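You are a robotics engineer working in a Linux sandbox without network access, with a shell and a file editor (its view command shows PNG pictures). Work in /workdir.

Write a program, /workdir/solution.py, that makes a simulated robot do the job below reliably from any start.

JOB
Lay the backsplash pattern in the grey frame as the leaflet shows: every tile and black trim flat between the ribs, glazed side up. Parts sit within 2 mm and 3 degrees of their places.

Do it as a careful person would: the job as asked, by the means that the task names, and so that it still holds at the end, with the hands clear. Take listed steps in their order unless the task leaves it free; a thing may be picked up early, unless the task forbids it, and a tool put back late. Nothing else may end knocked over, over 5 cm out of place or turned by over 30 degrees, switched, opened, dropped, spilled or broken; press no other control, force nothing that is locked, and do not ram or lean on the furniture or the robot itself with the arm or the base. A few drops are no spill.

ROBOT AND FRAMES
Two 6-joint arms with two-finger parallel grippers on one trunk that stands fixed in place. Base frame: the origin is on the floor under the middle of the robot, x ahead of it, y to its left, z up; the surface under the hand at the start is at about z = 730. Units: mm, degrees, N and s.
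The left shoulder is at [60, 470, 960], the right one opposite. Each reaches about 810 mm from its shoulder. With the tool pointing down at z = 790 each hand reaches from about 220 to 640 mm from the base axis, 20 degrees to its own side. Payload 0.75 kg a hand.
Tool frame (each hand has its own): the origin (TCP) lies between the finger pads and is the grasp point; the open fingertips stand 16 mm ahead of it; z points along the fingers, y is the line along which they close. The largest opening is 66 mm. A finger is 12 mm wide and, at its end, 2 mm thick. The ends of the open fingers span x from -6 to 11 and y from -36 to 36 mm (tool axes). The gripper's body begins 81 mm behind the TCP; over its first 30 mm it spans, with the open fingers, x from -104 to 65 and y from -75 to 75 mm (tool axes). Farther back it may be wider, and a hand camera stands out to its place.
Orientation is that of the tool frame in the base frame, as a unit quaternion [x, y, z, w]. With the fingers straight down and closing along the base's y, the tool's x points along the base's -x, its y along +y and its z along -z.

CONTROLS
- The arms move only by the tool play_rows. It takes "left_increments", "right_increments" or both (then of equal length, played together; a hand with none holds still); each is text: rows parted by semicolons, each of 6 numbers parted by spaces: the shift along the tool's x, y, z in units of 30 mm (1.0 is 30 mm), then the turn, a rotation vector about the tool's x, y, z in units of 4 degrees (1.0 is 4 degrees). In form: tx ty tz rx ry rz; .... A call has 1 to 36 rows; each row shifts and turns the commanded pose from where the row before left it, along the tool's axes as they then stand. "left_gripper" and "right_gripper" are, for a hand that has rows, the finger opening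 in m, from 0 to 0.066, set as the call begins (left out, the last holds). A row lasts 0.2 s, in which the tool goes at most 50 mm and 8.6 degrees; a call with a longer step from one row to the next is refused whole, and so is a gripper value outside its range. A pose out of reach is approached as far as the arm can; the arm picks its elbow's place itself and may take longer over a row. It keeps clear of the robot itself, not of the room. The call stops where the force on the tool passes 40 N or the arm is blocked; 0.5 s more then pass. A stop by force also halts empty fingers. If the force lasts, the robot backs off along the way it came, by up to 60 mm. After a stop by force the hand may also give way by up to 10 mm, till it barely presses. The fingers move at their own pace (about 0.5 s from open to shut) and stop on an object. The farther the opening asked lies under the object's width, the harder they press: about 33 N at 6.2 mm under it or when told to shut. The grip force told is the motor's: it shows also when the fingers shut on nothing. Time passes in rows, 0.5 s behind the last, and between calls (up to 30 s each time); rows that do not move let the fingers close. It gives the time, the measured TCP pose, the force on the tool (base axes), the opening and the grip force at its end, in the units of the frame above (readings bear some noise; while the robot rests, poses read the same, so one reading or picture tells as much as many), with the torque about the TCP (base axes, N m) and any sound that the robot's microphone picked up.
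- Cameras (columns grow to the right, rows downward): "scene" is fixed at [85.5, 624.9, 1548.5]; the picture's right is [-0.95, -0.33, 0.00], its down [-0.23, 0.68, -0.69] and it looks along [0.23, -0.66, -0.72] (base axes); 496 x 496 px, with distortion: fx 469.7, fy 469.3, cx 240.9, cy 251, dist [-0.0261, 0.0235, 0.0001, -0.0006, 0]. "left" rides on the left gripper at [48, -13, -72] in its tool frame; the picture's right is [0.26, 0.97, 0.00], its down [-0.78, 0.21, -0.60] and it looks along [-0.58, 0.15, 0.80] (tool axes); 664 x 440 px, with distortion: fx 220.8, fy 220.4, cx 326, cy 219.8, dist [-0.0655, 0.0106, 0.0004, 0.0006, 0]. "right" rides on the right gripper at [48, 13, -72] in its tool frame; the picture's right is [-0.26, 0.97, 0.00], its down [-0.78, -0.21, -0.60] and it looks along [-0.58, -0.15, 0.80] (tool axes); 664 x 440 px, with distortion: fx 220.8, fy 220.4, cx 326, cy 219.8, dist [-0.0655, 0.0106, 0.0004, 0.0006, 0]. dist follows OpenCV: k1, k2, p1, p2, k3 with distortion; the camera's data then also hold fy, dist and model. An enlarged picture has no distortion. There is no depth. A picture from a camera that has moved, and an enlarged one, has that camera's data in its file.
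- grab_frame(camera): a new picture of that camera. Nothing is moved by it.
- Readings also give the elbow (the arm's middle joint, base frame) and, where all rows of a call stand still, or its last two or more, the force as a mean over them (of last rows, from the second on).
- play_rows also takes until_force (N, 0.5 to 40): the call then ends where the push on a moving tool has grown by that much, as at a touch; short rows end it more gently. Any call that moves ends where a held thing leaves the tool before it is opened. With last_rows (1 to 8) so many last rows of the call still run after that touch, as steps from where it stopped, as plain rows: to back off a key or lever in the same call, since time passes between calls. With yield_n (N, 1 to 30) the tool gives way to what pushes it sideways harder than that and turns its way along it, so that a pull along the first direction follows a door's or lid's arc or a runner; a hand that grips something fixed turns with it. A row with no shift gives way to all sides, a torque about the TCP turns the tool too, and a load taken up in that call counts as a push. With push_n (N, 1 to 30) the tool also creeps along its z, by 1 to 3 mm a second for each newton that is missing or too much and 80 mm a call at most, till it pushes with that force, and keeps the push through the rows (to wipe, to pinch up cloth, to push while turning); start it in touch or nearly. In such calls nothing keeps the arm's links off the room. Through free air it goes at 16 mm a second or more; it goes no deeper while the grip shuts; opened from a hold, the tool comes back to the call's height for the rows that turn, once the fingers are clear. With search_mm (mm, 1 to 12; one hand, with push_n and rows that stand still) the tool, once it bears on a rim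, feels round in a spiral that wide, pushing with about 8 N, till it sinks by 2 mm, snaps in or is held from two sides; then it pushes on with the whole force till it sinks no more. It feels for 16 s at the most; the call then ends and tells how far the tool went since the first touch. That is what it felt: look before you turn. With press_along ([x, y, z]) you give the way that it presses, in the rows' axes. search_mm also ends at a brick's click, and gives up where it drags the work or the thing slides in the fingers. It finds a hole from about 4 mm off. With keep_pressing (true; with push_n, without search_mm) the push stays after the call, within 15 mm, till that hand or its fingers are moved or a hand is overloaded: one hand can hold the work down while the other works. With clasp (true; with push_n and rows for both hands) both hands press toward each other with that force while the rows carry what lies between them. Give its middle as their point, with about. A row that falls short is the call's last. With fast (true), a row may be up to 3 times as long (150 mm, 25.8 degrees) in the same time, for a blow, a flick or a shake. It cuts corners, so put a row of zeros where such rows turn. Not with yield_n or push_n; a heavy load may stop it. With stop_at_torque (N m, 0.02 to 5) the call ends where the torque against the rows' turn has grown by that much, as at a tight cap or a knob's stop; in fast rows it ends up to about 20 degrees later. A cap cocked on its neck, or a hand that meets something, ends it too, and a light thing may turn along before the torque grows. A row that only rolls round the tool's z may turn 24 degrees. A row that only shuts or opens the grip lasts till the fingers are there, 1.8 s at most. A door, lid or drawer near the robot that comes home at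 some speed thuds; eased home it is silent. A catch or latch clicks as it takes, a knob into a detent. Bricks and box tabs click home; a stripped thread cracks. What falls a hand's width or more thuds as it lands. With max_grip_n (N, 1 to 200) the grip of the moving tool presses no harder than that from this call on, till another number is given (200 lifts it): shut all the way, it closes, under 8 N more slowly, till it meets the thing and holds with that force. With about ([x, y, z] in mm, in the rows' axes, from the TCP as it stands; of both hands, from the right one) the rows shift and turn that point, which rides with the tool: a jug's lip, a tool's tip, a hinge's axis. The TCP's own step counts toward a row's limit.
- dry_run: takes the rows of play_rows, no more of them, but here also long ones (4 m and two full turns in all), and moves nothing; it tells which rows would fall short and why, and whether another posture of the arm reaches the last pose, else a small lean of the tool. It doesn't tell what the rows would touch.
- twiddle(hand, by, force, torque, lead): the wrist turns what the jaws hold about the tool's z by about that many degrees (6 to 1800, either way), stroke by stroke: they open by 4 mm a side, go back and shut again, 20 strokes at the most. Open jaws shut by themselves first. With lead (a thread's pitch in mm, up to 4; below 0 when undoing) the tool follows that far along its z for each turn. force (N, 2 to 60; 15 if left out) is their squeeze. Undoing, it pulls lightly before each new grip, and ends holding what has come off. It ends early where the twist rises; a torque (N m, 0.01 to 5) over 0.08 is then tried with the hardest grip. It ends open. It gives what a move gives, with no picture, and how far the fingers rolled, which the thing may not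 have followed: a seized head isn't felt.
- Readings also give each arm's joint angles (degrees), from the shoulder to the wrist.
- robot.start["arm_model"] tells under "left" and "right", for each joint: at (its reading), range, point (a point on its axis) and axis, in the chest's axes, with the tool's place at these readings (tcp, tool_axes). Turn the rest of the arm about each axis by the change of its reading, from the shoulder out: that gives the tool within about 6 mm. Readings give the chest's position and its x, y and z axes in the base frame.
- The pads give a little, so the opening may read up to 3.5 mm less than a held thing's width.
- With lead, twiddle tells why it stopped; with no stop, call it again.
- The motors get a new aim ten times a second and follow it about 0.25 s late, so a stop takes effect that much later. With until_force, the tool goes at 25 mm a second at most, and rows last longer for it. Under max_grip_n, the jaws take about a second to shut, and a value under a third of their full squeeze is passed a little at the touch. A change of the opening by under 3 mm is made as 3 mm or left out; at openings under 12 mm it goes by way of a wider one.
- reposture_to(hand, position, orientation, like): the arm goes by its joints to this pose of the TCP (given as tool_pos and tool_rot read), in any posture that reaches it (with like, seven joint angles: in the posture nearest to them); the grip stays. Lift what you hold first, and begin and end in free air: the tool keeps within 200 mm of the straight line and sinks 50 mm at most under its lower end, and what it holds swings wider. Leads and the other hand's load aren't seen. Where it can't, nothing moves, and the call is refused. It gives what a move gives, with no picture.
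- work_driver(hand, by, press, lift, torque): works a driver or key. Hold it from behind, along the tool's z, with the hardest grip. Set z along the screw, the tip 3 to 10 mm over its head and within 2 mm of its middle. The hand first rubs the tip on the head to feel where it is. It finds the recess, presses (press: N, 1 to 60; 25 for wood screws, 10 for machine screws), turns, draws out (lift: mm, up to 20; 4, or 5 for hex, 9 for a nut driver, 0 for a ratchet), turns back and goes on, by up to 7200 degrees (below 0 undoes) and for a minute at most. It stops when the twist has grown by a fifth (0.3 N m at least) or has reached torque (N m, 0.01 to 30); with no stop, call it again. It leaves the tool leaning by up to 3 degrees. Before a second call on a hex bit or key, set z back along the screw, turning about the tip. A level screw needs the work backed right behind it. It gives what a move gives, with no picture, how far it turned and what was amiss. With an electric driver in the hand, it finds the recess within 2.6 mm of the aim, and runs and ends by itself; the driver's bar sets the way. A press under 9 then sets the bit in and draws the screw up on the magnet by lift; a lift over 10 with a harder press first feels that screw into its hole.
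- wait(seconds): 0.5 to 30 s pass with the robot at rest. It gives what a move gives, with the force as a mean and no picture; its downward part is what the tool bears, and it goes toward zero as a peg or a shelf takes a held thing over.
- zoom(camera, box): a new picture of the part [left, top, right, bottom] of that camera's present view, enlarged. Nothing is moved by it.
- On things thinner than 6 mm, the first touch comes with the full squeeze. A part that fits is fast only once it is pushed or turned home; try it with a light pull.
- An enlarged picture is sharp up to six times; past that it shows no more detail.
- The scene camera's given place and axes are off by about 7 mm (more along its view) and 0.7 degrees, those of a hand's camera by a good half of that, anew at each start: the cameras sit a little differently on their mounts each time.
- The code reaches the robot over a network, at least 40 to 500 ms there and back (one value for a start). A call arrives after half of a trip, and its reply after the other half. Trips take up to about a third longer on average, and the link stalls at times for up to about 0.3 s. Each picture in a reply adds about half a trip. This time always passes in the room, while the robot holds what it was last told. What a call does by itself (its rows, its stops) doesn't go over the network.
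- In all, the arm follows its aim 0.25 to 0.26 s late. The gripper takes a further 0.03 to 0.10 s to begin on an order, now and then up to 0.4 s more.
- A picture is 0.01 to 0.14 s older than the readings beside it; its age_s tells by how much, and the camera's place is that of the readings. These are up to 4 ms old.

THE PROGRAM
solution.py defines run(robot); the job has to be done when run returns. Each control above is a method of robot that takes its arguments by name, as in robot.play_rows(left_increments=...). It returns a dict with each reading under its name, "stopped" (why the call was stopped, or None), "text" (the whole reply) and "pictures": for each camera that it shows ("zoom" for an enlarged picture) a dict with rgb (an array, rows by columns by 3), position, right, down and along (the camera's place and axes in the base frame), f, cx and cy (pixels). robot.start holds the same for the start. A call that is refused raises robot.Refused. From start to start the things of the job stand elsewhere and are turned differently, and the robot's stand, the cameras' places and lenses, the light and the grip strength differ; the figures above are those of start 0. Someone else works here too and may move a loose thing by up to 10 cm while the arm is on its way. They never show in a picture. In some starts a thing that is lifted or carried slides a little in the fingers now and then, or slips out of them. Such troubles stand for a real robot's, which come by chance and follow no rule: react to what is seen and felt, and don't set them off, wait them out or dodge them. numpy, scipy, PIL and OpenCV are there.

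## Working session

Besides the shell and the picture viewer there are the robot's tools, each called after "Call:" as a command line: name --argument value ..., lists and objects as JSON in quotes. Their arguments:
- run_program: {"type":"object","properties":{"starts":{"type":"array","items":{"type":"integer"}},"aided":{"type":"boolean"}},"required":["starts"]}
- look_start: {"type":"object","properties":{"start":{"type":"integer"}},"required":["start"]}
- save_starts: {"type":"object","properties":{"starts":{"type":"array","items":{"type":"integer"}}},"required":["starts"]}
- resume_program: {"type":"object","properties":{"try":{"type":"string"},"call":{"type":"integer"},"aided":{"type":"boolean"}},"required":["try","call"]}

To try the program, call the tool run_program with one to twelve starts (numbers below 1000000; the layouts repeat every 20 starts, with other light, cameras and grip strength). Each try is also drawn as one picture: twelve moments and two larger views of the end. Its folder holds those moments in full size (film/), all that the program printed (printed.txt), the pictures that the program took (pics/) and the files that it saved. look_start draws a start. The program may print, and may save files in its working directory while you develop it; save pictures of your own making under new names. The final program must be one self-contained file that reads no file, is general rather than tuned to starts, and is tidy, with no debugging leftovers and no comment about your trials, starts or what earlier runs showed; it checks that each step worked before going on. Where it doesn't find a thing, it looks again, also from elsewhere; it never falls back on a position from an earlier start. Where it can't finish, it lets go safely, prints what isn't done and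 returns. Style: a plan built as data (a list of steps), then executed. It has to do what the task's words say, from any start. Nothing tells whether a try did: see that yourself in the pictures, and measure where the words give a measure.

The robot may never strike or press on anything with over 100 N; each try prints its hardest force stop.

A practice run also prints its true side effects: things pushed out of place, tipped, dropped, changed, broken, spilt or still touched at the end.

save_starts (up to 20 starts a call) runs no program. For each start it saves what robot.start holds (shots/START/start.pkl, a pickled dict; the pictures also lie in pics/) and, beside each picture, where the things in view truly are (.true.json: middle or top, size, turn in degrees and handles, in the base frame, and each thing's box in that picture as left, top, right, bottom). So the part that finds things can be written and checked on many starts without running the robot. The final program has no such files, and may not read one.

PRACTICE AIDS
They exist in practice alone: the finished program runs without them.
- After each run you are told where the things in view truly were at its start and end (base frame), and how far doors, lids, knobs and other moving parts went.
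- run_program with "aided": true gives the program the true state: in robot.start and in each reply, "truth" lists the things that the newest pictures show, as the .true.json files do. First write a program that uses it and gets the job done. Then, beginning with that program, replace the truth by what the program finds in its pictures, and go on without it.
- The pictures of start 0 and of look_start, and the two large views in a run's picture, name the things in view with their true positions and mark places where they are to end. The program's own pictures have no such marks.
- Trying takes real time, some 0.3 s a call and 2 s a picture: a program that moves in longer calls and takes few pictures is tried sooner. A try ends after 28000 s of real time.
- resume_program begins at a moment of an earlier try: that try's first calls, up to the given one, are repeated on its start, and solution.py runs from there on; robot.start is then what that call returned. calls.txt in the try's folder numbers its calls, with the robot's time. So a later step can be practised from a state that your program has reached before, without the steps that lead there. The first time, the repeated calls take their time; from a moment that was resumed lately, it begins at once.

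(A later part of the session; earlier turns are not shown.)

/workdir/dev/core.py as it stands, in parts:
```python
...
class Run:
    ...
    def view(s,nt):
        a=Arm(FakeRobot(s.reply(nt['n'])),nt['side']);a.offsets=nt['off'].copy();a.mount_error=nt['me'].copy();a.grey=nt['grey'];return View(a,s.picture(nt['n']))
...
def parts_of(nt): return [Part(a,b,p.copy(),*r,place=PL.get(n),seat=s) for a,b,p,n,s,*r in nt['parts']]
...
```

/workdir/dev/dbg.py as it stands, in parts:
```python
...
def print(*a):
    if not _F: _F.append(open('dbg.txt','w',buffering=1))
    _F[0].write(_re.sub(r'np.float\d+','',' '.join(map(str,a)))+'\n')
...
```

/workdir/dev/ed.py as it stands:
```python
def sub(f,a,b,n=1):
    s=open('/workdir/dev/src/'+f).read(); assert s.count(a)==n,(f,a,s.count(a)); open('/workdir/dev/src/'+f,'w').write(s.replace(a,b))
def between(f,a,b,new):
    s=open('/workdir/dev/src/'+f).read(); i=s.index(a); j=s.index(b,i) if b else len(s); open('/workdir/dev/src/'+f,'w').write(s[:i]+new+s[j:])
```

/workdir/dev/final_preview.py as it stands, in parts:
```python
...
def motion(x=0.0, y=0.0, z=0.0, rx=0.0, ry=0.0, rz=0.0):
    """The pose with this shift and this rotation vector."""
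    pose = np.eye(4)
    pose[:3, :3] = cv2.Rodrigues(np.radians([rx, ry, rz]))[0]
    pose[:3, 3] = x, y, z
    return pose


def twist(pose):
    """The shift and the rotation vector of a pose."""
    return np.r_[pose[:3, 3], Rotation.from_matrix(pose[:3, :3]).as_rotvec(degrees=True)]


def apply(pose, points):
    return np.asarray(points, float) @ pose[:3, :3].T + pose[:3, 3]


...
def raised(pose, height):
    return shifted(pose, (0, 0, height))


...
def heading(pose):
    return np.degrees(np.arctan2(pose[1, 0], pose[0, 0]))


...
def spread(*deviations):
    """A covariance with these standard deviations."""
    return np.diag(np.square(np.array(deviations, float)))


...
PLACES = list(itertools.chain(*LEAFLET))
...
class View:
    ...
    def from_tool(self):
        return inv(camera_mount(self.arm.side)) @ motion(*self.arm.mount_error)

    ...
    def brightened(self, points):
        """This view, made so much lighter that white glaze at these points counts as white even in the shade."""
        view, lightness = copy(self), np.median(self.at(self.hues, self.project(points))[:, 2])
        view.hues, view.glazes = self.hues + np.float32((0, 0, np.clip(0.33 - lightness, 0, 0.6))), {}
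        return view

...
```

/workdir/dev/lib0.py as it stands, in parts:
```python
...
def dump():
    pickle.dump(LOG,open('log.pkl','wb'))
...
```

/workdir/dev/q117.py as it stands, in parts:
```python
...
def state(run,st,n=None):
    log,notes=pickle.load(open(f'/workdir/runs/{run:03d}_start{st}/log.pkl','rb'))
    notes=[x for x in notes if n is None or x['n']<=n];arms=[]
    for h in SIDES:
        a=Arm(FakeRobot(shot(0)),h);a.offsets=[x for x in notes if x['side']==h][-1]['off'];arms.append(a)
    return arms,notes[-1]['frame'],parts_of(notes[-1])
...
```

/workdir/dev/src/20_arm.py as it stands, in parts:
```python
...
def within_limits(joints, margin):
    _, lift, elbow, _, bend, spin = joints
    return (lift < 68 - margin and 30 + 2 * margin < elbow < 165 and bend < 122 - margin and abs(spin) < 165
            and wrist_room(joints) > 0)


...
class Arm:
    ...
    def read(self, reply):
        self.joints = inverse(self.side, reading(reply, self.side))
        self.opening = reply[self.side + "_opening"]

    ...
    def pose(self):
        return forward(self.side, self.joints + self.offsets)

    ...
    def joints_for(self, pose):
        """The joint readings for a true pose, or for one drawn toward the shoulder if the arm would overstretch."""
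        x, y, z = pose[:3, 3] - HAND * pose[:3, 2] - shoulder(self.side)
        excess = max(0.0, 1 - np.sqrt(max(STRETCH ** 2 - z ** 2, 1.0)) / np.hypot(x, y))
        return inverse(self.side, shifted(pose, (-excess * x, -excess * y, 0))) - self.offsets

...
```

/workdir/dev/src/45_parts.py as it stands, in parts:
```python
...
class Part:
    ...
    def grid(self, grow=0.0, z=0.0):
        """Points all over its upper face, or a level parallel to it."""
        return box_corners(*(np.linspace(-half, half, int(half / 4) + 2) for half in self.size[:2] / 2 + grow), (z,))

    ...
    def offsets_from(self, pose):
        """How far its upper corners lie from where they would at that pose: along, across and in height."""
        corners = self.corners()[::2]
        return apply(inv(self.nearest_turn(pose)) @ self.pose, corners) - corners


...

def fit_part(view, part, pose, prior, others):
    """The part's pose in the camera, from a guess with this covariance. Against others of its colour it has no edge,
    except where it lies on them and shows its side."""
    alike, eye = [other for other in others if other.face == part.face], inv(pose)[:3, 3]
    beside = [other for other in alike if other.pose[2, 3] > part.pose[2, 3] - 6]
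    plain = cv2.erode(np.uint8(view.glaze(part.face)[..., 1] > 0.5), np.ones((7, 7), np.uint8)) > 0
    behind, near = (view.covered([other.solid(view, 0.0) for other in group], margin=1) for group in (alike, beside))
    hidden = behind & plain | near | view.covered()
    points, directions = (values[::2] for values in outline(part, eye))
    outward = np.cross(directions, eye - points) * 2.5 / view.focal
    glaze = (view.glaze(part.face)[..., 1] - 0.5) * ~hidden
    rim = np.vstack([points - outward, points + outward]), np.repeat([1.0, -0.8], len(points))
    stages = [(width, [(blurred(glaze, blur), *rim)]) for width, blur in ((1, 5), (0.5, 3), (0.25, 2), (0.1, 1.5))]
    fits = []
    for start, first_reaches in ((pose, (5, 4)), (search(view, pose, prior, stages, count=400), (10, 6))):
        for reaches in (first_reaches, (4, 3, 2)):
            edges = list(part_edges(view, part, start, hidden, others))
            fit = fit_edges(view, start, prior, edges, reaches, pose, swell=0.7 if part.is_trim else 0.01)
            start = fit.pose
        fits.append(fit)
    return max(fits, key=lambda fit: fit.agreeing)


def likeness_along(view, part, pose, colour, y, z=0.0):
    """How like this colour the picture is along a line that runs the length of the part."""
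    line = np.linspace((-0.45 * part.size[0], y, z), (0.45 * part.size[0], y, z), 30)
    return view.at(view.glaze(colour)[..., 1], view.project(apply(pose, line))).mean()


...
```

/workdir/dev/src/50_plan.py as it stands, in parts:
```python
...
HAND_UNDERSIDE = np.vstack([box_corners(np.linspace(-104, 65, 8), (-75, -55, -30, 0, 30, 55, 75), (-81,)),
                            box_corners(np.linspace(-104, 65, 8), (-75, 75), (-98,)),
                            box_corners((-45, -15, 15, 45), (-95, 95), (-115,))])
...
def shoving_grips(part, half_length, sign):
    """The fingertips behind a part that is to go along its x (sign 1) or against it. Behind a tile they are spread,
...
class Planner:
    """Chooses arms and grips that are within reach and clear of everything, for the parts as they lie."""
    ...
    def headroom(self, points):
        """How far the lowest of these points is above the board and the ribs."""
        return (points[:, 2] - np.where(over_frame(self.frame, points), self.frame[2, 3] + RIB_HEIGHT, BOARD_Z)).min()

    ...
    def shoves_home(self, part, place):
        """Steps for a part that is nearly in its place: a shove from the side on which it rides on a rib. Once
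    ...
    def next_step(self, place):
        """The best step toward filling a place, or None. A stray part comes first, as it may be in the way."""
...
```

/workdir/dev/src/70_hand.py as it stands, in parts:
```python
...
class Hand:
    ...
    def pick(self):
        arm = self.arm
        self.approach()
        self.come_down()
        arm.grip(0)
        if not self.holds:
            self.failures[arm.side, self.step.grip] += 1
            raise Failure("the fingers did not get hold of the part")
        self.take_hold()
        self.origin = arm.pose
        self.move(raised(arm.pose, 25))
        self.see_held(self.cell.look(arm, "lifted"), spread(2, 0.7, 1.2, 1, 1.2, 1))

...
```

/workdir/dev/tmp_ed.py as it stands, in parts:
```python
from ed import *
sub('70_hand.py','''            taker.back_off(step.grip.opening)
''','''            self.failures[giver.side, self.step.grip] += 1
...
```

```bash
cd /workdir/dev; cat > q125.py <<'E'
import pickle,numpy as np
np.set_printoptions(precision=2,suppress=True,linewidth=200)
R=pickle.load(open('seated.pkl','rb'))
for lo,hi in((0,10),(10,24),(24,33),(33,40)):
  for tw in(1,-1):
    r=[x for x in R if lo<=x[4]<hi and x[6]==tw]
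    if len(r)<6: print(lo,tw,len(r));continue
    E=np.array([x[7] for x in r]);G=np.array([x[8] for x in r])
    tg=G[:,0]-tw*E[:,0]
    print(lo,tw,len(r),'err',E.mean(0),E.std(0),'gap',G.mean(0),G.std(0),'corr ex,ez',np.corrcoef(E[:,0],E[:,2])[0,1].round(2),'corr ex,gz',np.corrcoef(E[:,0],G[:,2])[0,1].round(2),np.polyfit(G[:,2],E[:,0],1),'true gap x pct',np.percentile(tg,[5,50,90,97,100]),'true gap z',np.percentile(G[:,2]+E[:,2],[5,50,95]))
print()
for x in sorted(R,key=lambda x:-(x[8][0]-x[6]*x[7][0]))[:25]: print(*x[:9],x[9],x[10])
E
python3 q125.py; python3 - <<'E'
import glob,pickle,numpy as np
m=[]
for f in glob.glob('/workdir/runs/04[0-9]*/log.pkl'):
    log,_=pickle.load(open(f,'rb'))
    v=[(l[2][s+'_joint angles'][1]) for l in log for s in('left','right') if s+'_joint angles' in l[2]]
    if v: m.append((max(v),f.split('/')[3]))
print(sorted(m)[-8:])
E
```

```text
0 1 393 err [ 0.21 -0.06  0.07] [0.63 0.7  0.62] gap [0.03 0.12 0.45] [0.48 0.47 0.72] corr ex,ez -0.07 corr ex,gz 0.05 [0.05 0.19] true gap x pct [-1.12 -0.25  0.39  0.88  1.39] true gap z [-0.78  0.3   2.22]
0 -1 166 err [ 0.09 -0.17  0.32] [0.61 0.66 0.73] gap [-0.25  0.16  0.04] [0.48 0.44 0.87] corr ex,ez -0.14 corr ex,gz -0.13 [-0.09  0.09] true gap x pct [-1.04 -0.2   0.8   1.39  1.8 ] true gap z [-0.78  0.22  2.22]
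10 1 56 err [ 0.72 -0.11  0.06] [0.72 0.59 0.62] gap [0.31 0.2  0.55] [0.51 0.39 0.73] corr ex,ez -0.07 corr ex,gz -0.01 [-0.01  0.72] true gap x pct [-1.2  -0.43  0.39  0.39  1.36] true gap z [-0.78  0.3   2.25]
10 -1 130 err [ 0.39 -0.13 -0.  ] [0.9  0.6  0.78] gap [-0.36  0.2   0.17] [0.69 0.44 0.88] corr ex,ez -0.49 corr ex,gz 0.14 [0.14 0.37] true gap x pct [-1.2 -0.2  0.8  1.8  3.8] true gap z [-0.76 -0.16  2.41]
24 1 21 err [ 0.64 -0.02 -0.01] [0.53 0.68 0.6 ] gap [0.28 0.3  0.32] [0.44 0.52 0.58] corr ex,ez 0.19 corr ex,gz 0.11 [0.1  0.61] true gap x pct [-1.08 -0.61  0.39  0.39  0.39] true gap z [-0.49  0.22  1.22]
24 -1 101 err [ 0.82 -0.2   0.3 ] [1.06 0.7  0.88] gap [-0.67  0.34  0.14] [0.73 0.43 1.12] corr ex,ez -0.35 corr ex,gz 0.35 [0.33 0.77] true gap x pct [-1.2  -0.2   1.39  2.92  4.92] true gap z [-0.78  0.24  2.49]
33 1 5
33 -1 25 err [ 1.4  -0.06  0.2 ] [1.12 0.6  0.59] gap [-0.99  0.43  0.49] [0.91 0.5  1.35] corr ex,ez -0.5 corr ex,gz 0.23 [0.19 1.31] true gap x pct [-0.91 -0.08  1.52  3.76  5.92] true gap z [-0.71  0.51  2.51]

037_start2027 98 blue square 35 21 -1 [ 5.13 -0.07 -0.78] [0.79 0.06 2.29] [-0.05 -0.01  0.25] [-0.14  0.08  0.2 ]
038_start2034 61 blue square 31 21 -1 [ 5.07 -0.1  -1.29] [-0.15  0.09  2.8 ] [-2.95  0.1   1.51] [-0.62  0.06  0.25]
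037_start2034 136 white square 27 13 -1 [ 4.42 -0.5  -1.73] [0.38 0.64 1.97] [-2.19  0.16  1.72] [-1.3   0.06 -2.4 ]
037_start2034 59 blue square 31 21 -1 [ 3.77 -0.42 -0.64] [0.15 0.41 2.15] [-3.25  0.09  1.96] [-0.55  0.04  0.29]
037_start2034 220 blue square 16 13 -1 [ 3.15 -0.51 -1.72] [0.65 0.65 1.96] [-2.98  0.19  2.38] [-0.47  0.13  0.65]
047_start2104 129 blue square 31 21 -1 [ 2.34 -0.3  -0.35] [0.58 0.29 1.86] [-1.9   0.01  1.  ] [-0.35  0.11  0.29]
038_start2034 373 yellow square 35 21 -1 [ 3.04 -0.61 -0.8 ] [-0.12 -0.62  2.31] [-2.93 -0.07  1.56] [-0.45  0.26  0.35]
038_start2034 112 white square 27 13 -1 [ 3.87 -1.26 -1.73] [-1.07  0.4   2.97] [-2.76  0.09  1.43] [-0.77  0.2   0.7 ]
039_start2034 111 blue square 27 13 -1 [ 3.51 -1.29 -1.45] [-0.71  0.43  2.69] [-3.16  0.08  1.69] [-0.43  0.09  0.37]
047_start2100 458 white long 31 13 -1 [2.08 0.59 0.9 ] [ 0.31  0.55 -0.68] [-0.02  0.17 -0.53] [-0.02  0.01  0.2 ]
036_start2013 78 blue square 38 21 -1 [ 1.57 -0.67  0.96] [0.35 0.32 2.55] [-0.33  0.1  -0.16] [-0.16 -0.04 -0.1 ]
038_start2027 171 blue square 31 13 -1 [ 1.39 -0.4   0.12] [ 0.41 -0.26  0.12] [-0.79 -0.01 -0.36] [-0.02  0.03 -0.1 ]
036_start2004 446 white square 22 13 -1 [ 1.27 -1.36 -0.04] [ 0.53 -0.22 -0.72] [ 1.36 -0.15 -0.72] [-0.39 -0.09  0.42]
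038_start2034 193 blue square 16 13 -1 [ 3.4  -0.34 -1.54] [-1.6   0.48  1.78] [-2.13  0.03  2.75] [-0.67  0.15 -1.53]
038_start2027 210 white square 22 13 -1 [ 1.8  -0.36 -0.16] [-0.   -0.22  0.4 ] [-0.71  0.06 -0.34] [-0.1  -0.06  0.15]
037_start2024 236 white square 16 13 -1 [ 1.94  0.81 -0.44] [-0.14 -0.05  0.68] [ 0.26 -0.15 -0.44] [-0.35 -0.18  0.34]
039_start2059 242 blue square 8 13 -1 [ 1.1   0.03 -0.38] [0.7  0.11 0.62] [-0.07 -0.02  0.57] [-0.09  0.15  0.05]
047_start2098 191 white square 16 13 -1 [ 1.37  0.2  -0.53] [ 0.43 -0.06  0.77] [0.47 0.06 0.37] [-0.18  0.12  0.25]
036_start2013 256 white square 27 13 -1 [ 1.51 -0.18  0.41] [ 0.29 -0.04  0.83] [-0.79 -0.17 -0.2 ] [-0.19 -0.17  0.15]
036_start2000 52 white square 16 10 -1 [ 1.06 -0.39 -0.6 ] [0.69 0.16 1.92] [0.44 0.05 0.66] [-0.06  0.05  0.27]
036_start2009 412 white long 22 17 -1 [ 1.85 -0.5   1.1 ] [-0.43  0.52 -1.28] [-0.31 -0.1  -0.24] [0.02 0.06 0.11]
047_start2099 329 green long 0 13 1 [-1.06  0.68  0.7 ] [ 0.33 -0.18 -0.48] [ 0.95 -0.01 -0.33] [-0.03 -0.08 -0.06]
047_start2106 306 green long 0 13 1 [-1.07  0.91  0.76] [0.32 0.05 0.46] [ 0.58 -0.02 -0.46] [-0.03 -0.07 -0.01]
039_start2037 432 green long 0 13 1 [-1.01  0.57  1.29] [ 0.38  0.71 -1.07] [ 0.71 -0.1  -0.89] [ 0.03 -0.05  0.13]
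037_start2022 415 green long 0 13 1 [-0.45  0.58  1.14] [ 0.94  0.72 -0.92] [ 0.6   0.04 -0.1 ] [ 0.08 -0.07  0.02]
[(65.0, '042_start2078'), (65.2, '042_start2074'), (65.4, '047_start2101'), (66.6, '042_start2077'), (66.8, '047_start2104'), (67.4, '047_start2105'), (69.1, '045_start1022'), (69.4, '042_start2073')]
```

```bash
cd /workdir/dev; sed -n '30,$p' core.py; cat dbg.py; cat q117.py; ls /workdir/runs/038_start2034 /workdir/runs/047_start2104; ls /workdir/runs/038_start2034/pics | wc -l; df -h /workdir | tail -1; cat src/40_world.py; sed -n '/^class Calibration/,$p' src/47_frame.py
```

```text
        k=cam or list(s.log[i][2]['pictures'])[0];p=dict(s.log[i][2]['pictures'][k]);p['rgb']=cv2.imread(s.file(i,k))[...,::-1].copy();return p
    def file(s,i,k):
        if i==0: return f'{s.dir}/pics/000_{k}.png'
        fs=sorted((f for f in glob.glob(s.dir+'/pics/*.png') if '/000_' not in f),key=lambda f:int(os.path.basename(f).split('_')[0]))
        return fs[-sum(1 for l in s.log[i:] if l[2].get('pictures'))]
    def reply(s,i):
        while i and 'left_tool_pos' not in s.log[i][2]: i-=1
        return s.log[i][2] if 'left_tool_pos' in s.log[i][2] else shot(0)
    def view(s,nt):
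        a=Arm(FakeRobot(s.reply(nt['n'])),nt['side']);a.offsets=nt['off'].copy();a.mount_error=nt['me'].copy();a.grey=nt['grey'];return View(a,s.picture(nt['n']))
    def commands(s,h):
        T=reading(s.log[0][2],h)
        for i,(n,kw,r,_) in enumerate(s.log):
            if n=='play_rows' and h+'_increments' in kw:
                for row in kw[h+'_increments'].split(';'): T=T@motion(*np.array(row.split(),float)*[30,30,30,4,4,4])
                yield i,T,reading(r,h),r
def show_part(v,p,pose,m=None,k=2,crop=True,others=()):
    m=v.covered() if m is None else m
    es=list(part_edges(v,p,pose,m,others));im=show_edges(v,pose,es,k,4);e=es[0]
    outl(im,cv2.resize(m.astype(np.uint8),None,fx=k,fy=k,interpolation=cv2.INTER_NEAREST),(255,128,0))
    if crop:
        u=v.project(apply(pose,e.points));c=((u.clip(0,[im.shape[1]/k,im.shape[0]/k]).min(0)+u.clip(0,[im.shape[1]/k,im.shape[0]/k]).max(0))/2*k).astype(int)
        x0=int(np.clip(c[0]-260,0,max(0,im.shape[1]-520)));y0=int(np.clip(c[1]-220,0,max(0,im.shape[0]-440)));im=im[y0:y0+440,x0:x0+520]
    return im
def say(*a):
    if os.environ.get('V'): print('  ',*a)
PL={p.name:p for p in itertools.chain(*LEAFLET)}
def parts_of(nt): return [Part(a,b,p.copy(),*r,place=PL.get(n),seat=s) for a,b,p,n,s,*r in nt['parts']]
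def save(ims,cols=2,name='a',scale=1): mont(ims,f'/workdir/v/{name}.png',cols,scale=scale)
def show_edges(v,pose,sets,k=2,reach=3):
    im=bgr(v,k)
    for e in sets:
        X=apply(pose,e.points);ok=(X[:,2]>15)&(norm(X,axis=1)<2.3*v.focal)&~v.at(e.hidden,v.project(X));dots(v,im,X[ok],(0,0,255),k)
        for u in e.find(v,pose,reach)[2]: cv2.circle(im,tuple((((u+.5)*k-.5)*16).astype(int)),12,(0,255,0),-1,cv2.LINE_AA,4)
    return im

# ---- development harness (not part of the final program)
import pickle as _pk, time as _tm, traceback as _tb, copy as _cp
np.set_printoptions(precision=2,suppress=True,linewidth=200)
import builtins as _b, re as _re
_F=[]
def print(*a):
    if not _F: _F.append(open('dbg.txt','w',buffering=1))
    _F[0].write(_re.sub(r'np.float\d+','',' '.join(map(str,a)))+'\n')
class Logged:
    drop=None
    def __init__(s,robot,n0=0):
        s._r=robot;s.start=robot.start;s.Refused=robot.Refused;s.log=[('start',{},s._strip(robot.start),0)];s.n=n0;s.last=robot.start
    def _strip(s,r):
        r=dict(r)
        if r.get('pictures'): r['pictures']={k:{a:b for a,b in p.items() if a!='rgb'} for k,p in r['pictures'].items()}
        return r
    def __getattr__(s,name):
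        if name.startswith('_'): raise AttributeError(name)
        def f(**kw):
            if name=='play_rows' and s.drop:
                (side,frac,op),s.drop=s.drop,None;key=side+'_increments';rows=kw[key].split(';');k=int(frac*(len(rows)-2))+1
                if len(rows)>2:
                    r=f(**{**kw,key:';'.join(rows[:k])})
                    if r['stopped']: return r
                    r=dict(f(**{key:';'.join(rows[k:k+2]),side+'_gripper':min(op,66)/1000}));r['stopped']='INJECTED drop';return r
            t=_tm.time();s.n+=1;r=getattr(s._r,name)(**kw);s.log.append((name,dict(kw),s._strip(r),_tm.time()-t))
            if 'left_tool_pos' in r: s.last=r
            if r.get('stopped'): print('   [stopped]',r['stopped'])
            return r
        return f
    def __reduce__(s): return (dict,())
NOTES=[]
def note(robot,tag,**kw): NOTES.append(dict(n=robot.n,tag=tag,**_cp.deepcopy(kw)))
main=run
def run(robot):
    r=Logged(robot);t=_tm.time()
    try: main(r)
    except Exception: print(_tb.format_exc())
    _b.print('calls',r.n,'s',round(_tm.time()-t));print('calls',r.n,'real s',round(_tm.time()-t),'robot s',r.last['time_s'])
    _pk.dump((r.log,NOTES),open('log.pkl','wb'))
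def say(*a): print('  ',*a)
def snap(cell,arm,tag):
    note(cell.robot,tag,side=arm.side,off=arm.offsets,me=arm.mount_error,grey=arm.grey,frame=cell.frame,cov=cell.calibration.covariance,
         parts=[(p.colour,p.shape,p.pose,p.place and p.place.name,p.seat,p.fallen,p.stray) for p in cell.parts])
def truth(cell,part,cellpose):
    t=next((l[2]['truth'] for l in cell.robot.log[::-1] if l[2].get('truth')),None)
    if not t or part.is_trim: return ''
    f=[x for l in cell.robot.log for x in l[2].get('truth') or [] if 'frame' in x['name']][-1]
    F=motion(*f['centre'][:2],754,rz=wrap(f['yaw']+90,180));C=F@cellpose
    c=[x for x in t if 'tile' in x['name']]
    if not c: return 'no truth'
    x=min(c,key=lambda x:norm(np.subtract(x['centre'][:2],C[:2,3])))
    return f"TRUE {apply(inv(C),x['centre'])+(0,0,6)} yaw {wrap(x['yaw']-heading(C),90):.0f} tilt {x['tilt']} frame {f['centre'][:2]} {f['yaw']}"
def checkpoint(cell,name):
    _pk.dump(dict(n=cell.robot.n,arms={h:{k:v for k,v in a.__dict__.items() if k!='robot'} for h,a in cell.arms.items()},fs=cell.calibration.frame_state,cov=cell.calibration.covariance,
      parts=[(p.colour,p.shape,p.pose,p.place and p.place.name,p.seat,p.fallen,p.stray) for p in cell.parts]),open(f'cp_{name}.pkl','wb'));print('checkpoint',name,'call',cell.robot.n)
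def restore(robot,path):
    d=_pk.load(open(path,'rb'));robot.start=_pk.load(open('/workdir/shots/0/start.pkl','rb'));c=Cell(robot);pl={p.name:p for p in itertools.chain(*LEAFLET)}
    for h,a in d['arms'].items(): c.arms[h].__dict__.update(a)
    c.calibration.frame_state=d['fs'];c.calibration.covariance=d['cov'];c.parts=[Part(a,b,p,*r,place=pl.get(n),seat=s) for a,b,p,n,s,*r in d['parts']];c.board=motion(*c.frame[:3,3])
    for a in c.arms.values():
        a.adrift=True
    return c
def restore_note(robot,folder,n):
    """state as at the picture of call n of that try (resume from that call)"""
    log,notes=_pk.load(open(f'/workdir/runs/{folder}/log.pkl','rb'));robot.n=n;at=[l[2] for l in log[:n+1+len(log)-1-notes[-1]['n'] if 0 else n+1] if 'left_tool_pos' in l[2]][-1]
    robot.start=dict(_pk.load(open('/workdir/shots/0/start.pkl','rb')),**{k:v for k,v in at.items() if k!='pictures'});c=Cell(robot);pl={p.name:p for p in PLACES};robot.last=robot.start
    for h,a in c.arms.items():
        nt=[x for x in notes if x['side']==h and x['n']<=n][-1];a.offsets=nt['off'].copy();a.mount_error=nt['me'].copy();a.grey=nt['grey'];a.adrift=True
    nt=[x for x in notes if x['n']<=n][-1];c.calibration.frame_state=np.r_[nt['frame'][:3,3],heading(nt['frame'])];c.calibration.covariance=nt['cov']
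    nt2=[x for x in notes if x['n']>n][0]
    c.parts=[Part(a,b,p,*r,place=pl.get(m),seat=s) for a,b,p,m,s,*r in nt2['parts']];c.board=motion(*c.frame[:3,3])
    return c
def where(arm,tag): print('      ',tag,'tip',apply(arm.pose,TIP),'tilt %.1f'%tilt(arm.pose),'lead',arm.lead,'F',arm.robot.last[arm.side+'_ft_force'],arm.opening)
def scene_zoom(robot,p,half=24):
    c=_pk.load(open('/workdir/shots/3/start.pkl','rb'))['pictures']['scene'];d=np.asarray(p)-c['position'];x,y,z=(d@np.array(c[k]) for k in('right','down','along'))
    u,v=x/z*c['f']+c['cx'],y/z*c['f']+c['cy'];robot.zoom(camera='scene',box=[int(u-half),int(v-half),int(u+half),int(v+half)])
from core import *
def state(run,st,n=None):
    log,notes=pickle.load(open(f'/workdir/runs/{run:03d}_start{st}/log.pkl','rb'))
    notes=[x for x in notes if n is None or x['n']<=n];arms=[]
    for h in SIDES:
        a=Arm(FakeRobot(shot(0)),h);a.offsets=[x for x in notes if x['side']==h][-1]['off'];arms.append(a)
    return arms,notes[-1]['frame'],parts_of(notes[-1])
if __name__=='__main__':
  arms,F,P=state(47,2097)
  print(twist(F),[a.offsets for a in arms])
  pl=Planner(arms,F,F,P,Counter());part=next(p for p in P if p.kind==('blue','square'))
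  for k in range(6):
    place=PLACES[k];print(place.name,(F@place.pose)[:2,3],[[(w[1].lean,round(w[0])) for w in pl.ways_in(a,part,place)] for a in arms])
  place=PLACES[3]
  for a in arms:
    out=[]
    for c,e in pl.entries(part,place):
        for g in laying_grips(part)[-1:]:
            t=F@e.pose(part,(*e.slack,0))@g.tool;j=a.joints_for(t);w=norm(t[:3,3]-HAND*t[:3,2]-shoulder(a.side))
            out.append((w,e.toward,e.roll,round(heading(e.seat)),j.round(1),a.joints_for(raised(t,32)).round(1),pl.headroom(apply(t,HAND_UNDERSIDE)).round(1)))
    for o in sorted(out,key=first)[:6]: print(a.side,*o)
/workdir/runs/038_start2034:
calls.txt
cp_0.pkl
cp_1.pkl
cp_10.pkl
cp_11.pkl
cp_12.pkl
cp_2.pkl
cp_3.pkl
cp_4.pkl
cp_5.pkl
cp_6.pkl
cp_7.pkl
cp_8.pkl
cp_9.pkl
dbg.txt
film
film.png
log.pkl
pics
printed.txt
solution.py

/workdir/runs/047_start2104:
calls.txt
cp_0.pkl
cp_1.pkl
dbg.txt
film
film.png
log.pkl
pics
printed.txt
solution.py
1714
/dev/vda        252G   22G   60G  27% /

# ---------------------------------------------------------------- the frame and the parts

def rib_lines():
    """The ribs' crests in the frame, in pieces one grid step long, and the four outer ribs."""
    pieces = set()
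    for place in itertools.chain(*LEAFLET[:3]):
        length, width, _ = SIZES[place.shape]
        for start, end in rectangle(length + 3, width + 3):
            ends = apply(place.pose, np.linspace(start, end, 1 + round(norm(np.subtract(end, start)) / GRID)))
            ends = [(round(x), round(y), RIB_HEIGHT) for x, y, _ in ends]
            pieces.update(tuple(sorted(pair)) for pair in zip(ends, ends[1:]))
    return sorted(pieces) + rectangle(*OUTER_RIBS, RIB_HEIGHT)


RIB_POINTS, RIB_DIRECTIONS = sample_lines(rib_lines(), 4.0, 3.0)


def over_frame(frame, points):
    return np.all(np.abs(apply(inv(frame), points)[..., :2]) < np.divide(FRAME_SIZE, 2), axis=-1)



def on_board(board, points, margin=0.0):
    """Whether points lie over the board, whose pose is that of the frame at first. Beyond its far end stands the
    leaflet, with tiles pictured on it. The margin keeps away from the other three edges."""
    ahead, aside = np.moveaxis((points - board[:3, 3])[..., :2], -1, 0)
    return (margin - BOARD_BEHIND < ahead) & (ahead < BOARD_AHEAD) & (np.abs(aside) < BOARD_ASIDE - 3 * margin)


class Calibration:
    """A Kalman filter over the frame's pose and both arms' joint offsets and camera mounts."""

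    def __init__(self, arms):
        self.arms = arms
        self.frame_state = np.array([*WORKSPACE, 0.0])
        self.doubt_all(70)

    def doubt_all(self, shift):
        self.covariance = spread(shift, shift, 2, 5, *([2.0] * 6 + [0.1] * 3 + [0.3] * 3) * 2)

    @property
    def frame(self):
        return motion(*self.frame_state[:3], rz=self.frame_state[3])

    def adjust(self, change):
        self.frame_state += change[:4]
        for arm, part in zip(self.arms.values(), change[4:].reshape(2, 12)):
            arm.offsets += part[:6]
            arm.mount_error += part[6:]

    def loosen(self, shift, turn):
        """Allows that the frame has moved by about this much."""
        self.covariance[:4, :4] += spread(shift, shift, 0, turn)

    def predict(self, view):
        """The frame's pose in the camera, and its derivative by the filter's state."""
        pose, columns = view.from_base @ self.frame, []
        for change in np.eye(len(self.covariance)) * 0.01:
            self.adjust(change)
            columns.append(twist(inv(pose) @ view.from_base @ self.frame) / 0.01)
            self.adjust(-change)
        return pose, np.transpose(columns)

    def expect(self, view):
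        pose, slopes = self.predict(view)
        return pose, slopes @ self.covariance @ slopes.T + spread(0.5, 0.5, 0.5, 0.1, 0.1, 0.1)

    def update(self, view, fit):
        noise = inv(fit.information + 1e-4 * np.eye(6)) * 4 + spread(0.3, 0.3, 0.3, 0.07, 0.07, 0.07)
        total = np.zeros(len(self.covariance))
        for _ in range(3):
            pose, slopes = self.predict(view)
            gain = self.covariance @ slopes.T @ inv(slopes @ self.covariance @ slopes.T + noise)
            change = gain @ (twist(inv(pose) @ fit.pose) + slopes @ total) - total
            self.adjust(change)
            total += change
        self.covariance -= gain @ slopes @ self.covariance
        self.covariance = (self.covariance + self.covariance.T) / 2 + spread(0, 0, 0, 0, *([0.02] * 6 + [0] * 6) * 2)
```

```bash
cd /workdir/dev; cat > q126.py <<'E'
# replay the held-tile fits with other priors
from core import *
import random
rows=pickle.load(open('seated.pkl','rb'));random.seed(1)
rows=[r for r in rows if r[4]>=24 or random.random()<0.14]
half=int(sys.argv[1]);runs=sorted({r[0] for r in rows})[half::2]
src=open('src/45_parts.py').read();i=src.index('def fit_part');j=src.index('def likeness_along')
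exec(src[i:j].replace('swell=0.7 if part.is_trim else 0.01','swell=SW'))
VARS=[(0.01,(2,0.7,1.2)),(0.3,(2,0.7,1.2)),(0.01,(0.8,0.7,0.6)),(0.3,(1,0.7,0.7)),(0.1,(1,0.7,0.7))]
out=[]
for name in runs:
    R=Run(int(name[:3]),int(name.split('start')[1]))
    for r in [r for r in rows if r[0]==name]:
        try:
            lifted=[x for x in R.notes if x['n']<r[1] and x['tag']=='lifted'][-1]
            chain=[x for x in R.notes if lifted['n']<=x['n']<=r[1] and x['tag'] in('lifted','hover','landed','seated')]
            views=[R.view(x) for x in chain];P=parts_of(lifted)
            k=min(range(len(P)),key=lambda k:norm((P[k].pose-views[0].arm.pose)[:3,3]));res=[]
            for SW,pr in VARS:
                it=inv(views[0].arm.pose)@P[k].pose;sup=[]
                for nt,v in zip(chain,views):
                    Q=parts_of(nt);part=Q[k];oth=[q for q in Q if q is not part];pose=v.from_tool@it
                    vv=v.brightened(apply(pose,part.grid(-8))) if part.face=='white' else v
                    fit=fit_part(vv,part,pose,spread(*pr,1,1.2,1) if nt is lifted else spread(0.5,0.4,0.5,0.4,0.8,0.4),oth)
                    if fit.support<0.88:
                        slid=fit_part(vv,part,pose,spread(2,0.7,4,1,4,1),oth);fit=slid if slid.agreeing>fit.agreeing+0.12*slid.visible else fit
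                    if fit.support>0.5: it=inv(v.from_tool)@fit.pose
                    sup.append(fit.support)
                res.append(apply(views[-1].arm.pose@it,(0,0,-6)))
            axes=(views[-1].arm.pose@it)[:3,:3];yaw=heading(views[-1].arm.pose@it)
            out.append((r,np.array([r[7]-motion(rz=-yaw)[:3,:3]@(x-res[0]) for x in res])))
        except Exception as e: print(name,r[1],repr(e))
    pickle.dump(out,open(f'held_{half}.pkl','wb'))
print(len(out))
E
export OMP_NUM_THREADS=1 OPENBLAS_NUM_THREADS=1; (timeout 3000 python3 q126.py 0 > /tmp/o1 2>&1 & timeout 3000 python3 q126.py 1 > /tmp/o2 2>&1; wait); tail -5 /tmp/o1 /tmp/o2
```

```text
tail: option used in invalid context -- 5
```

```bash
cd /workdir/dev; tail -n 5 /tmp/o1; tail -n 5 /tmp/o2; cat > q127.py <<'E'
import pickle,numpy as np
np.set_printoptions(precision=2,suppress=True,linewidth=200)
O=pickle.load(open('held_0.pkl','rb'))+pickle.load(open('held_1.pkl','rb'))
for lo,hi in((0,24),(24,40)):
    E=np.array([e for r,e in O if lo<=r[4]<hi]);print(lo,len(E))
    for v in range(E.shape[1]): print('  ',v,'mean',E[:,v].mean(0),'sd',E[:,v].std(0),'x pct',np.percentile(E[:,v,0],[0,3,50,90,97,100]),'z',np.percentile(E[:,v,2],[0,3,97,100]))
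for r,e in sorted(O,key=lambda o:-o[1][:,0].max())[:14]: print(*r[:6],e[:,0],e[:,2])
E
python3 q127.py
```

```text
120
140
0 108
   0 mean [0.29 0.04 0.12] sd [0.72 0.63 0.72] x pct [-1.25 -1.03  0.34  1.22  1.55  1.93] z [-2.16 -1.07  1.26  2.14]
   1 mean [0.29 0.04 0.14] sd [0.73 0.63 0.73] x pct [-1.27 -1.05  0.33  1.16  1.58  1.95] z [-2.12 -1.11  1.36  2.17]
   2 mean [0.28 0.04 0.13] sd [0.71 0.63 0.7 ] x pct [-1.25 -1.03  0.34  1.21  1.52  1.93] z [-2.03 -1.07  1.26  2.14]
   3 mean [0.29 0.04 0.14] sd [0.72 0.63 0.72] x pct [-1.27 -1.05  0.34  1.19  1.56  1.93] z [-2.1  -1.29  1.36  2.17]
   4 mean [0.29 0.04 0.13] sd [0.72 0.63 0.71] x pct [-1.25 -1.03  0.34  1.21  1.53  1.93] z [-2.05 -1.08  1.28  2.14]
24 152
   0 mean [ 0.89 -0.16  0.26] sd [1.02 0.69 0.8 ] x pct [-1.5  -0.53  0.7   2.01  3.63  5.13] z [-1.73 -1.14  1.79  3.68]
   1 mean [ 0.89 -0.16  0.25] sd [1.02 0.69 0.81] x pct [-1.9  -0.61  0.73  2.02  3.35  4.99] z [-1.96 -1.07  1.92  3.89]
   2 mean [ 0.84 -0.17  0.29] sd [0.89 0.69 0.79] x pct [-1.5  -0.53  0.72  1.86  2.5   5.12] z [-2.41 -0.85  1.76  3.68]
   3 mean [ 0.86 -0.16  0.27] sd [0.92 0.69 0.78] x pct [-1.9  -0.6   0.74  1.84  2.53  4.98] z [-1.96 -0.84  1.88  3.89]
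   4 mean [ 0.84 -0.17  0.29] sd [0.92 0.69 0.78] x pct [-1.74 -0.52  0.71  1.89  2.52  5.11] z [-1.99 -0.86  1.89  3.71]
037_start2027 98 blue square 35 21 [5.13 4.99 5.12 4.98 5.11] [-0.78 -0.7  -0.77 -0.69 -0.77]
038_start2034 61 blue square 31 21 [5.07 4.78 2.78 3.02 2.99] [-1.29 -1.1  -0.06 -0.17 -0.17]
037_start2034 136 white square 27 13 [4.42 4.48 4.   4.19 4.15] [-1.73 -1.88 -2.41 -1.48 -1.54]
038_start2034 112 white square 27 13 [3.87 4.09 4.11 4.09 4.11] [-1.73 -1.96 -1.99 -1.96 -1.99]
037_start2034 59 blue square 31 21 [3.77 3.48 0.88 1.5  1.2 ] [-0.64 -0.46  0.86  0.58  0.71]
039_start2034 111 blue square 27 13 [3.51 3.23 1.17 1.68 1.43] [-1.45 -1.25  0.03 -0.25 -0.13]
038_start2034 373 yellow square 35 21 [3.04 2.71 0.43 0.94 0.66] [-0.8  -0.65  0.28  0.07  0.18]
037_start2024 91 blue square 35 21 [2.83 2.76 2.81 2.75 2.81] [-0.17 -0.14 -0.16 -0.13 -0.16]
047_start2104 129 blue square 31 21 [2.34 2.08 1.12 1.79 2.06] [-0.35 -0.2   0.22 -0.05 -0.2 ]
042_start2080 399 white long 31 13 [2.26 2.33 2.26 2.33 2.27] [-0.43 -0.59 -0.43 -0.59 -0.46]
037_start2027 70 white square 38 21 [2.14 2.16 2.02 2.09 2.08] [-0.03 -0.04  0.02 -0.02 -0.01]
042_start2084 73 white square 38 21 [2.11 2.13 2.13 2.14 2.12] [0.3  0.27 0.29 0.27 0.29]
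039_start2067 83 white square 38 21 [2.06 2.06 2.09 2.09 2.08] [ 0.01  0.   -0.   -0.01  0.  ]
047_start2100 458 white long 31 13 [2.08 2.09 2.08 2.09 2.08] [0.9  0.87 0.9  0.87 0.89]
```

```bash
cd /workdir/dev; python3 - <<'E'
from ed import *
sub('20_arm.py','(lift < 68 - margin and','(lift < 69.5 - margin and')
sub('70_hand.py','spread(2, 0.7, 1.2, 1, 1.2, 1))','spread(0.8, 0.7, 0.6, 1, 1.2, 1))')
E
tail -n 42 /workdir/runs/047_start2104/dbg.txt | cut -c1-220; cat > q128.py <<'E'
from q117 import *
arms,F,P=state(47,2104)
pl=Planner(arms,F,F,P,Counter())
for p in P:
    if p.stray and not p.place:
        print(p.kind,twist(inv(F)@p.pose))
        place=min(PLACES,key=lambda q:norm((F@q.pose-p.pose)[:2,3]));print(place.name,p.offsets_from(F@place.pose))
        print([(s.arm.side,s.grip,s.turn,s.target,s.cost) for s in pl.shoves_home(p,place)[:3]])
        s=pl.next_step(place);print(s and (s.action,s.grip,s.arm.side))
        for a in arms:
          for sign in (1,-1):
            for g in shoving_grips(p,22.5,sign):
              for turn in (0,180):
                t=p.pose@motion(rz=turn)@g.tool
                if g.roll==0 and g.depth==3.5 and (p.pose@motion(rz=turn))[0,0]*sign<0 and t[0,2]>0.3: print(a.side,sign,turn,g.lean,a.joints_for(t).round(1),a.joints_for(raised(t,32)).round(1),pl.headroom(apply(t,HAND_UNDERSIDE)).round(1))
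E
python3 q128.py
```

```text
      found blue square 0 [ 390.71 -243.78  753.17   -0.51   -0.24   45.38]
   locate square [((2.92), 84, 84, 0)] [ 2.44  0.88 -0.28 -0.02  0.04 -0.14]
   frame right 67 73 moved [ 2.93  0.05 -0.71 -0.18 -0.03  0.28]
   locate square [((2.8), 67, 84, 0)] [-1.46  2.01 -1.4   0.    0.08 -0.43]
   frame right 214 314 moved [ 0.41  1.1  -1.13 -0.15  0.46 -0.12]
   locate square [((2.86), 72, 84, 0)] [ 0.38 -0.47  0.01 -0.01 -0.08  0.17]
      found blue square 0 [ 462.16 -234.85  752.33   -0.02    0.04    2.87]
   locate square [((3.0), 84, 84, 0)] [ 4.36  4.9   0.42 -1.45 -4.91 -4.16]
   frame right 297 323 moved [ 2.84  3.41 -0.4  -0.12 -0.3   0.14]
   locate square [((3.0), 84, 84, 0)] [ 2.47  6.17 -1.74  1.15 -2.55 -0.29]
   frame right 214 266 moved [ 0.08 -0.43  0.01  0.   -0.12  0.06]
   locate square [((3.0), 84, 84, 0)] [ 0.15 -0.04 -0.12 -0.02 -0.4  -0.06]
      found blue square 0 [630.22 -27.17 766.46  -0.14  -7.91  -0.49]
   survey missing {} 20
   frame left 645 717 moved [-3.05 -3.28 -0.05  0.16 -0.1  -0.12]
   locate square [((3.0), 71, 71, 0)] [-4.89 -1.57 -0.56  1.15  5.74 -0.74]
   frame right 323 373 moved [-0.1   0.91 -0.49 -0.15 -0.2  -0.04]
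   locate square [((2.99), 84, 84, 0)] [-1.04  0.5  -1.02 -0.82  1.69  0.32]
   frame right 208 267 moved [ 0.47 -0.38 -0.05 -0.05 -0.12  0.02]
   locate square [((2.99), 84, 84, 0)] [ 0.25 -0.04  0.2  -0.14  0.19  0.08]
      found blue square 0 [630.3  -26.85 765.98 -11.94   0.36 179.28]
   locate square [((2.92), 83, 84, 0)] [-2.25 -1.27 -0.3   0.03 -0.05  0.34]
   frame right 71 75 moved [ 0.02 -0.79 -0.66  0.03 -0.04  0.02]
   locate square [((3.0), 84, 84, 0)] [-3.12 -1.55 -1.22  0.02 -0.02  0.34]
   frame right 194 240 moved [ 0.97  0.94 -0.17 -0.03  0.43 -0.37]
   locate square [((2.75), 63, 84, 0)] [-1.77  0.12 -0.68 -0.13  0.02  0.24]
      found blue square 0 [ 466.42 -234.4   751.79   -0.04   -0.1    93.4 ]
   locate square [((2.95), 81, 84, 0)] [-2.11 -0.68 -0.32  0.01 -0.05 -0.7 ]
   frame right 14 19 moved [-0.77  1.09  0.56 -0.07  0.05 -0.1 ]
   locate square [((3.0), 84, 84, 0)] [-4.74  0.54 -1.19  0.02 -0.02 -0.04]
   frame right 98 114 moved [0.1  0.03 0.24 0.07 0.2  0.03]
   locate square [((3.0), 84, 84, 0)] [ 0.03  0.26 -0.52 -0.85  0.02  0.1 ]
      found blue square 0 [ 385.94 -312.8   751.97   -0.6    -0.69   92.12]
   locate square [((2.94), 84, 84, 0)] [-1.32  0.64 -0.38 -0.04 -0.04  0.09]
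   frame right 61 66 moved [ 0.02 -0.31 -0.07  0.02 -0.05 -0.03]
   locate square [((3.0), 84, 84, 0)] [-2.82  1.87 -1.26  0.04 -0.04  0.05]
   frame right 209 288 moved [-0.37 -1.31  0.55  0.37  0.14 -0.08]
   locate square [((2.8), 55, 69, 0)] [ 0.32 -0.39  1.06 -0.    0.04  0.27]
      found blue square 0 [ 394.76 -244.05  753.42    0.05   -0.02  135.97]
   survey missing {} 20
Could not lay the far row of tiles no part for the blue square tile at row 1, column 6 is within reach
calls 204 real s 512 robot s 427.5
('blue', 'square') [  73.86 -119.61   13.83  -11.93    0.38  179.1 ]
blue square tile at row 1, column 6 [[-1.87 -0.2   4.73]
 [-1.46 -0.2   4.89]
 [-2.27 -0.58 -1.24]
 [-1.86 -0.58 -1.07]]
[]
None
left 1 0 -30 [-46.2  72.3  27.5  30.1  55.3 121.6] [-46.2  69.2  27.5  29.   57.9 123.5] 24.9
left 1 0 -20 [-44.4  70.4  27.5  19.4  62.  129.2] [-44.4  67.3  27.5  18.9  64.9 130.4] 48.8
left 1 0 -10 [-42.6  69.   27.5  10.6  69.5 134.8] [-42.6  66.   27.5  10.4  72.4 135.4] 71.6
left -1 180 30 [-45.9  71.9  27.5  29.8  55.4 -57.9] [-45.9  68.8  27.5  28.8  58.1 -56. ] 52.5
left -1 180 20 [-44.1  70.1  27.5  19.3  62.2 -50.4] [-44.1  67.   27.5  18.8  65.  -49.2] 69.9
left -1 180 10 [-42.3  68.8  27.5  10.6  69.6 -44.9] [-42.3  65.8  27.5  10.4  72.6 -44.2] 85.5
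right 1 0 -30 [  43.9   72.8   27.3  -33.7   55.1 -124.7] [  43.9   69.7   27.3  -32.6   57.7 -126.6] 24.9
right 1 0 -20 [  42.2   70.9   27.3  -23.2   62.2 -132.4] [  42.2   67.9   27.3  -22.7   65.1 -133.5] 48.8
right 1 0 -10 [  40.3   69.6   27.3  -14.8   70.  -137.8] [  40.3   66.5   27.3  -14.5   73.  -138.5] 71.6
right -1 180 30 [ 43.7  72.4  27.3 -33.4  55.3  54.8] [ 43.7  69.4  27.3 -32.4  57.9  52.9] 52.5
right -1 180 20 [ 41.9  70.6  27.3 -23.1  62.4  47.2] [ 41.9  67.6  27.3 -22.6  65.3  46.1] 69.9
right -1 180 10 [ 40.   69.4  27.3 -14.7  70.2  41.8] [ 40.   66.3  27.3 -14.5  73.2  41.2] 85.5
('blue', 'square') [ -90.66 -326.65   -0.36   -0.04   -0.1    93.22]
right trim [[-172.85   89.43  -20.34]
 [-175.38   89.36  -20.41]
 [-172.92   91.96  -20.31]
 [-175.45   91.89  -20.38]]
[]
('lay', Grip(lean=27, roll=0, offset=0, depth=6.5, opening=np.float64(28.0), cost=36.467455621301774), 'right')
('blue', 'square') [-171.38 -404.8    -0.18   -0.6    -0.69   91.94]
right trim [[-251.53  170.63  -19.87]
 [-253.05  170.6   -20.51]
 [-251.55  172.16  -19.84]
 [-253.08  172.13  -20.48]]
[]
('lay', Grip(lean=27, roll=0, offset=0, depth=6.5, opening=np.float64(28.0), cost=36.467455621301774), 'right')
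```

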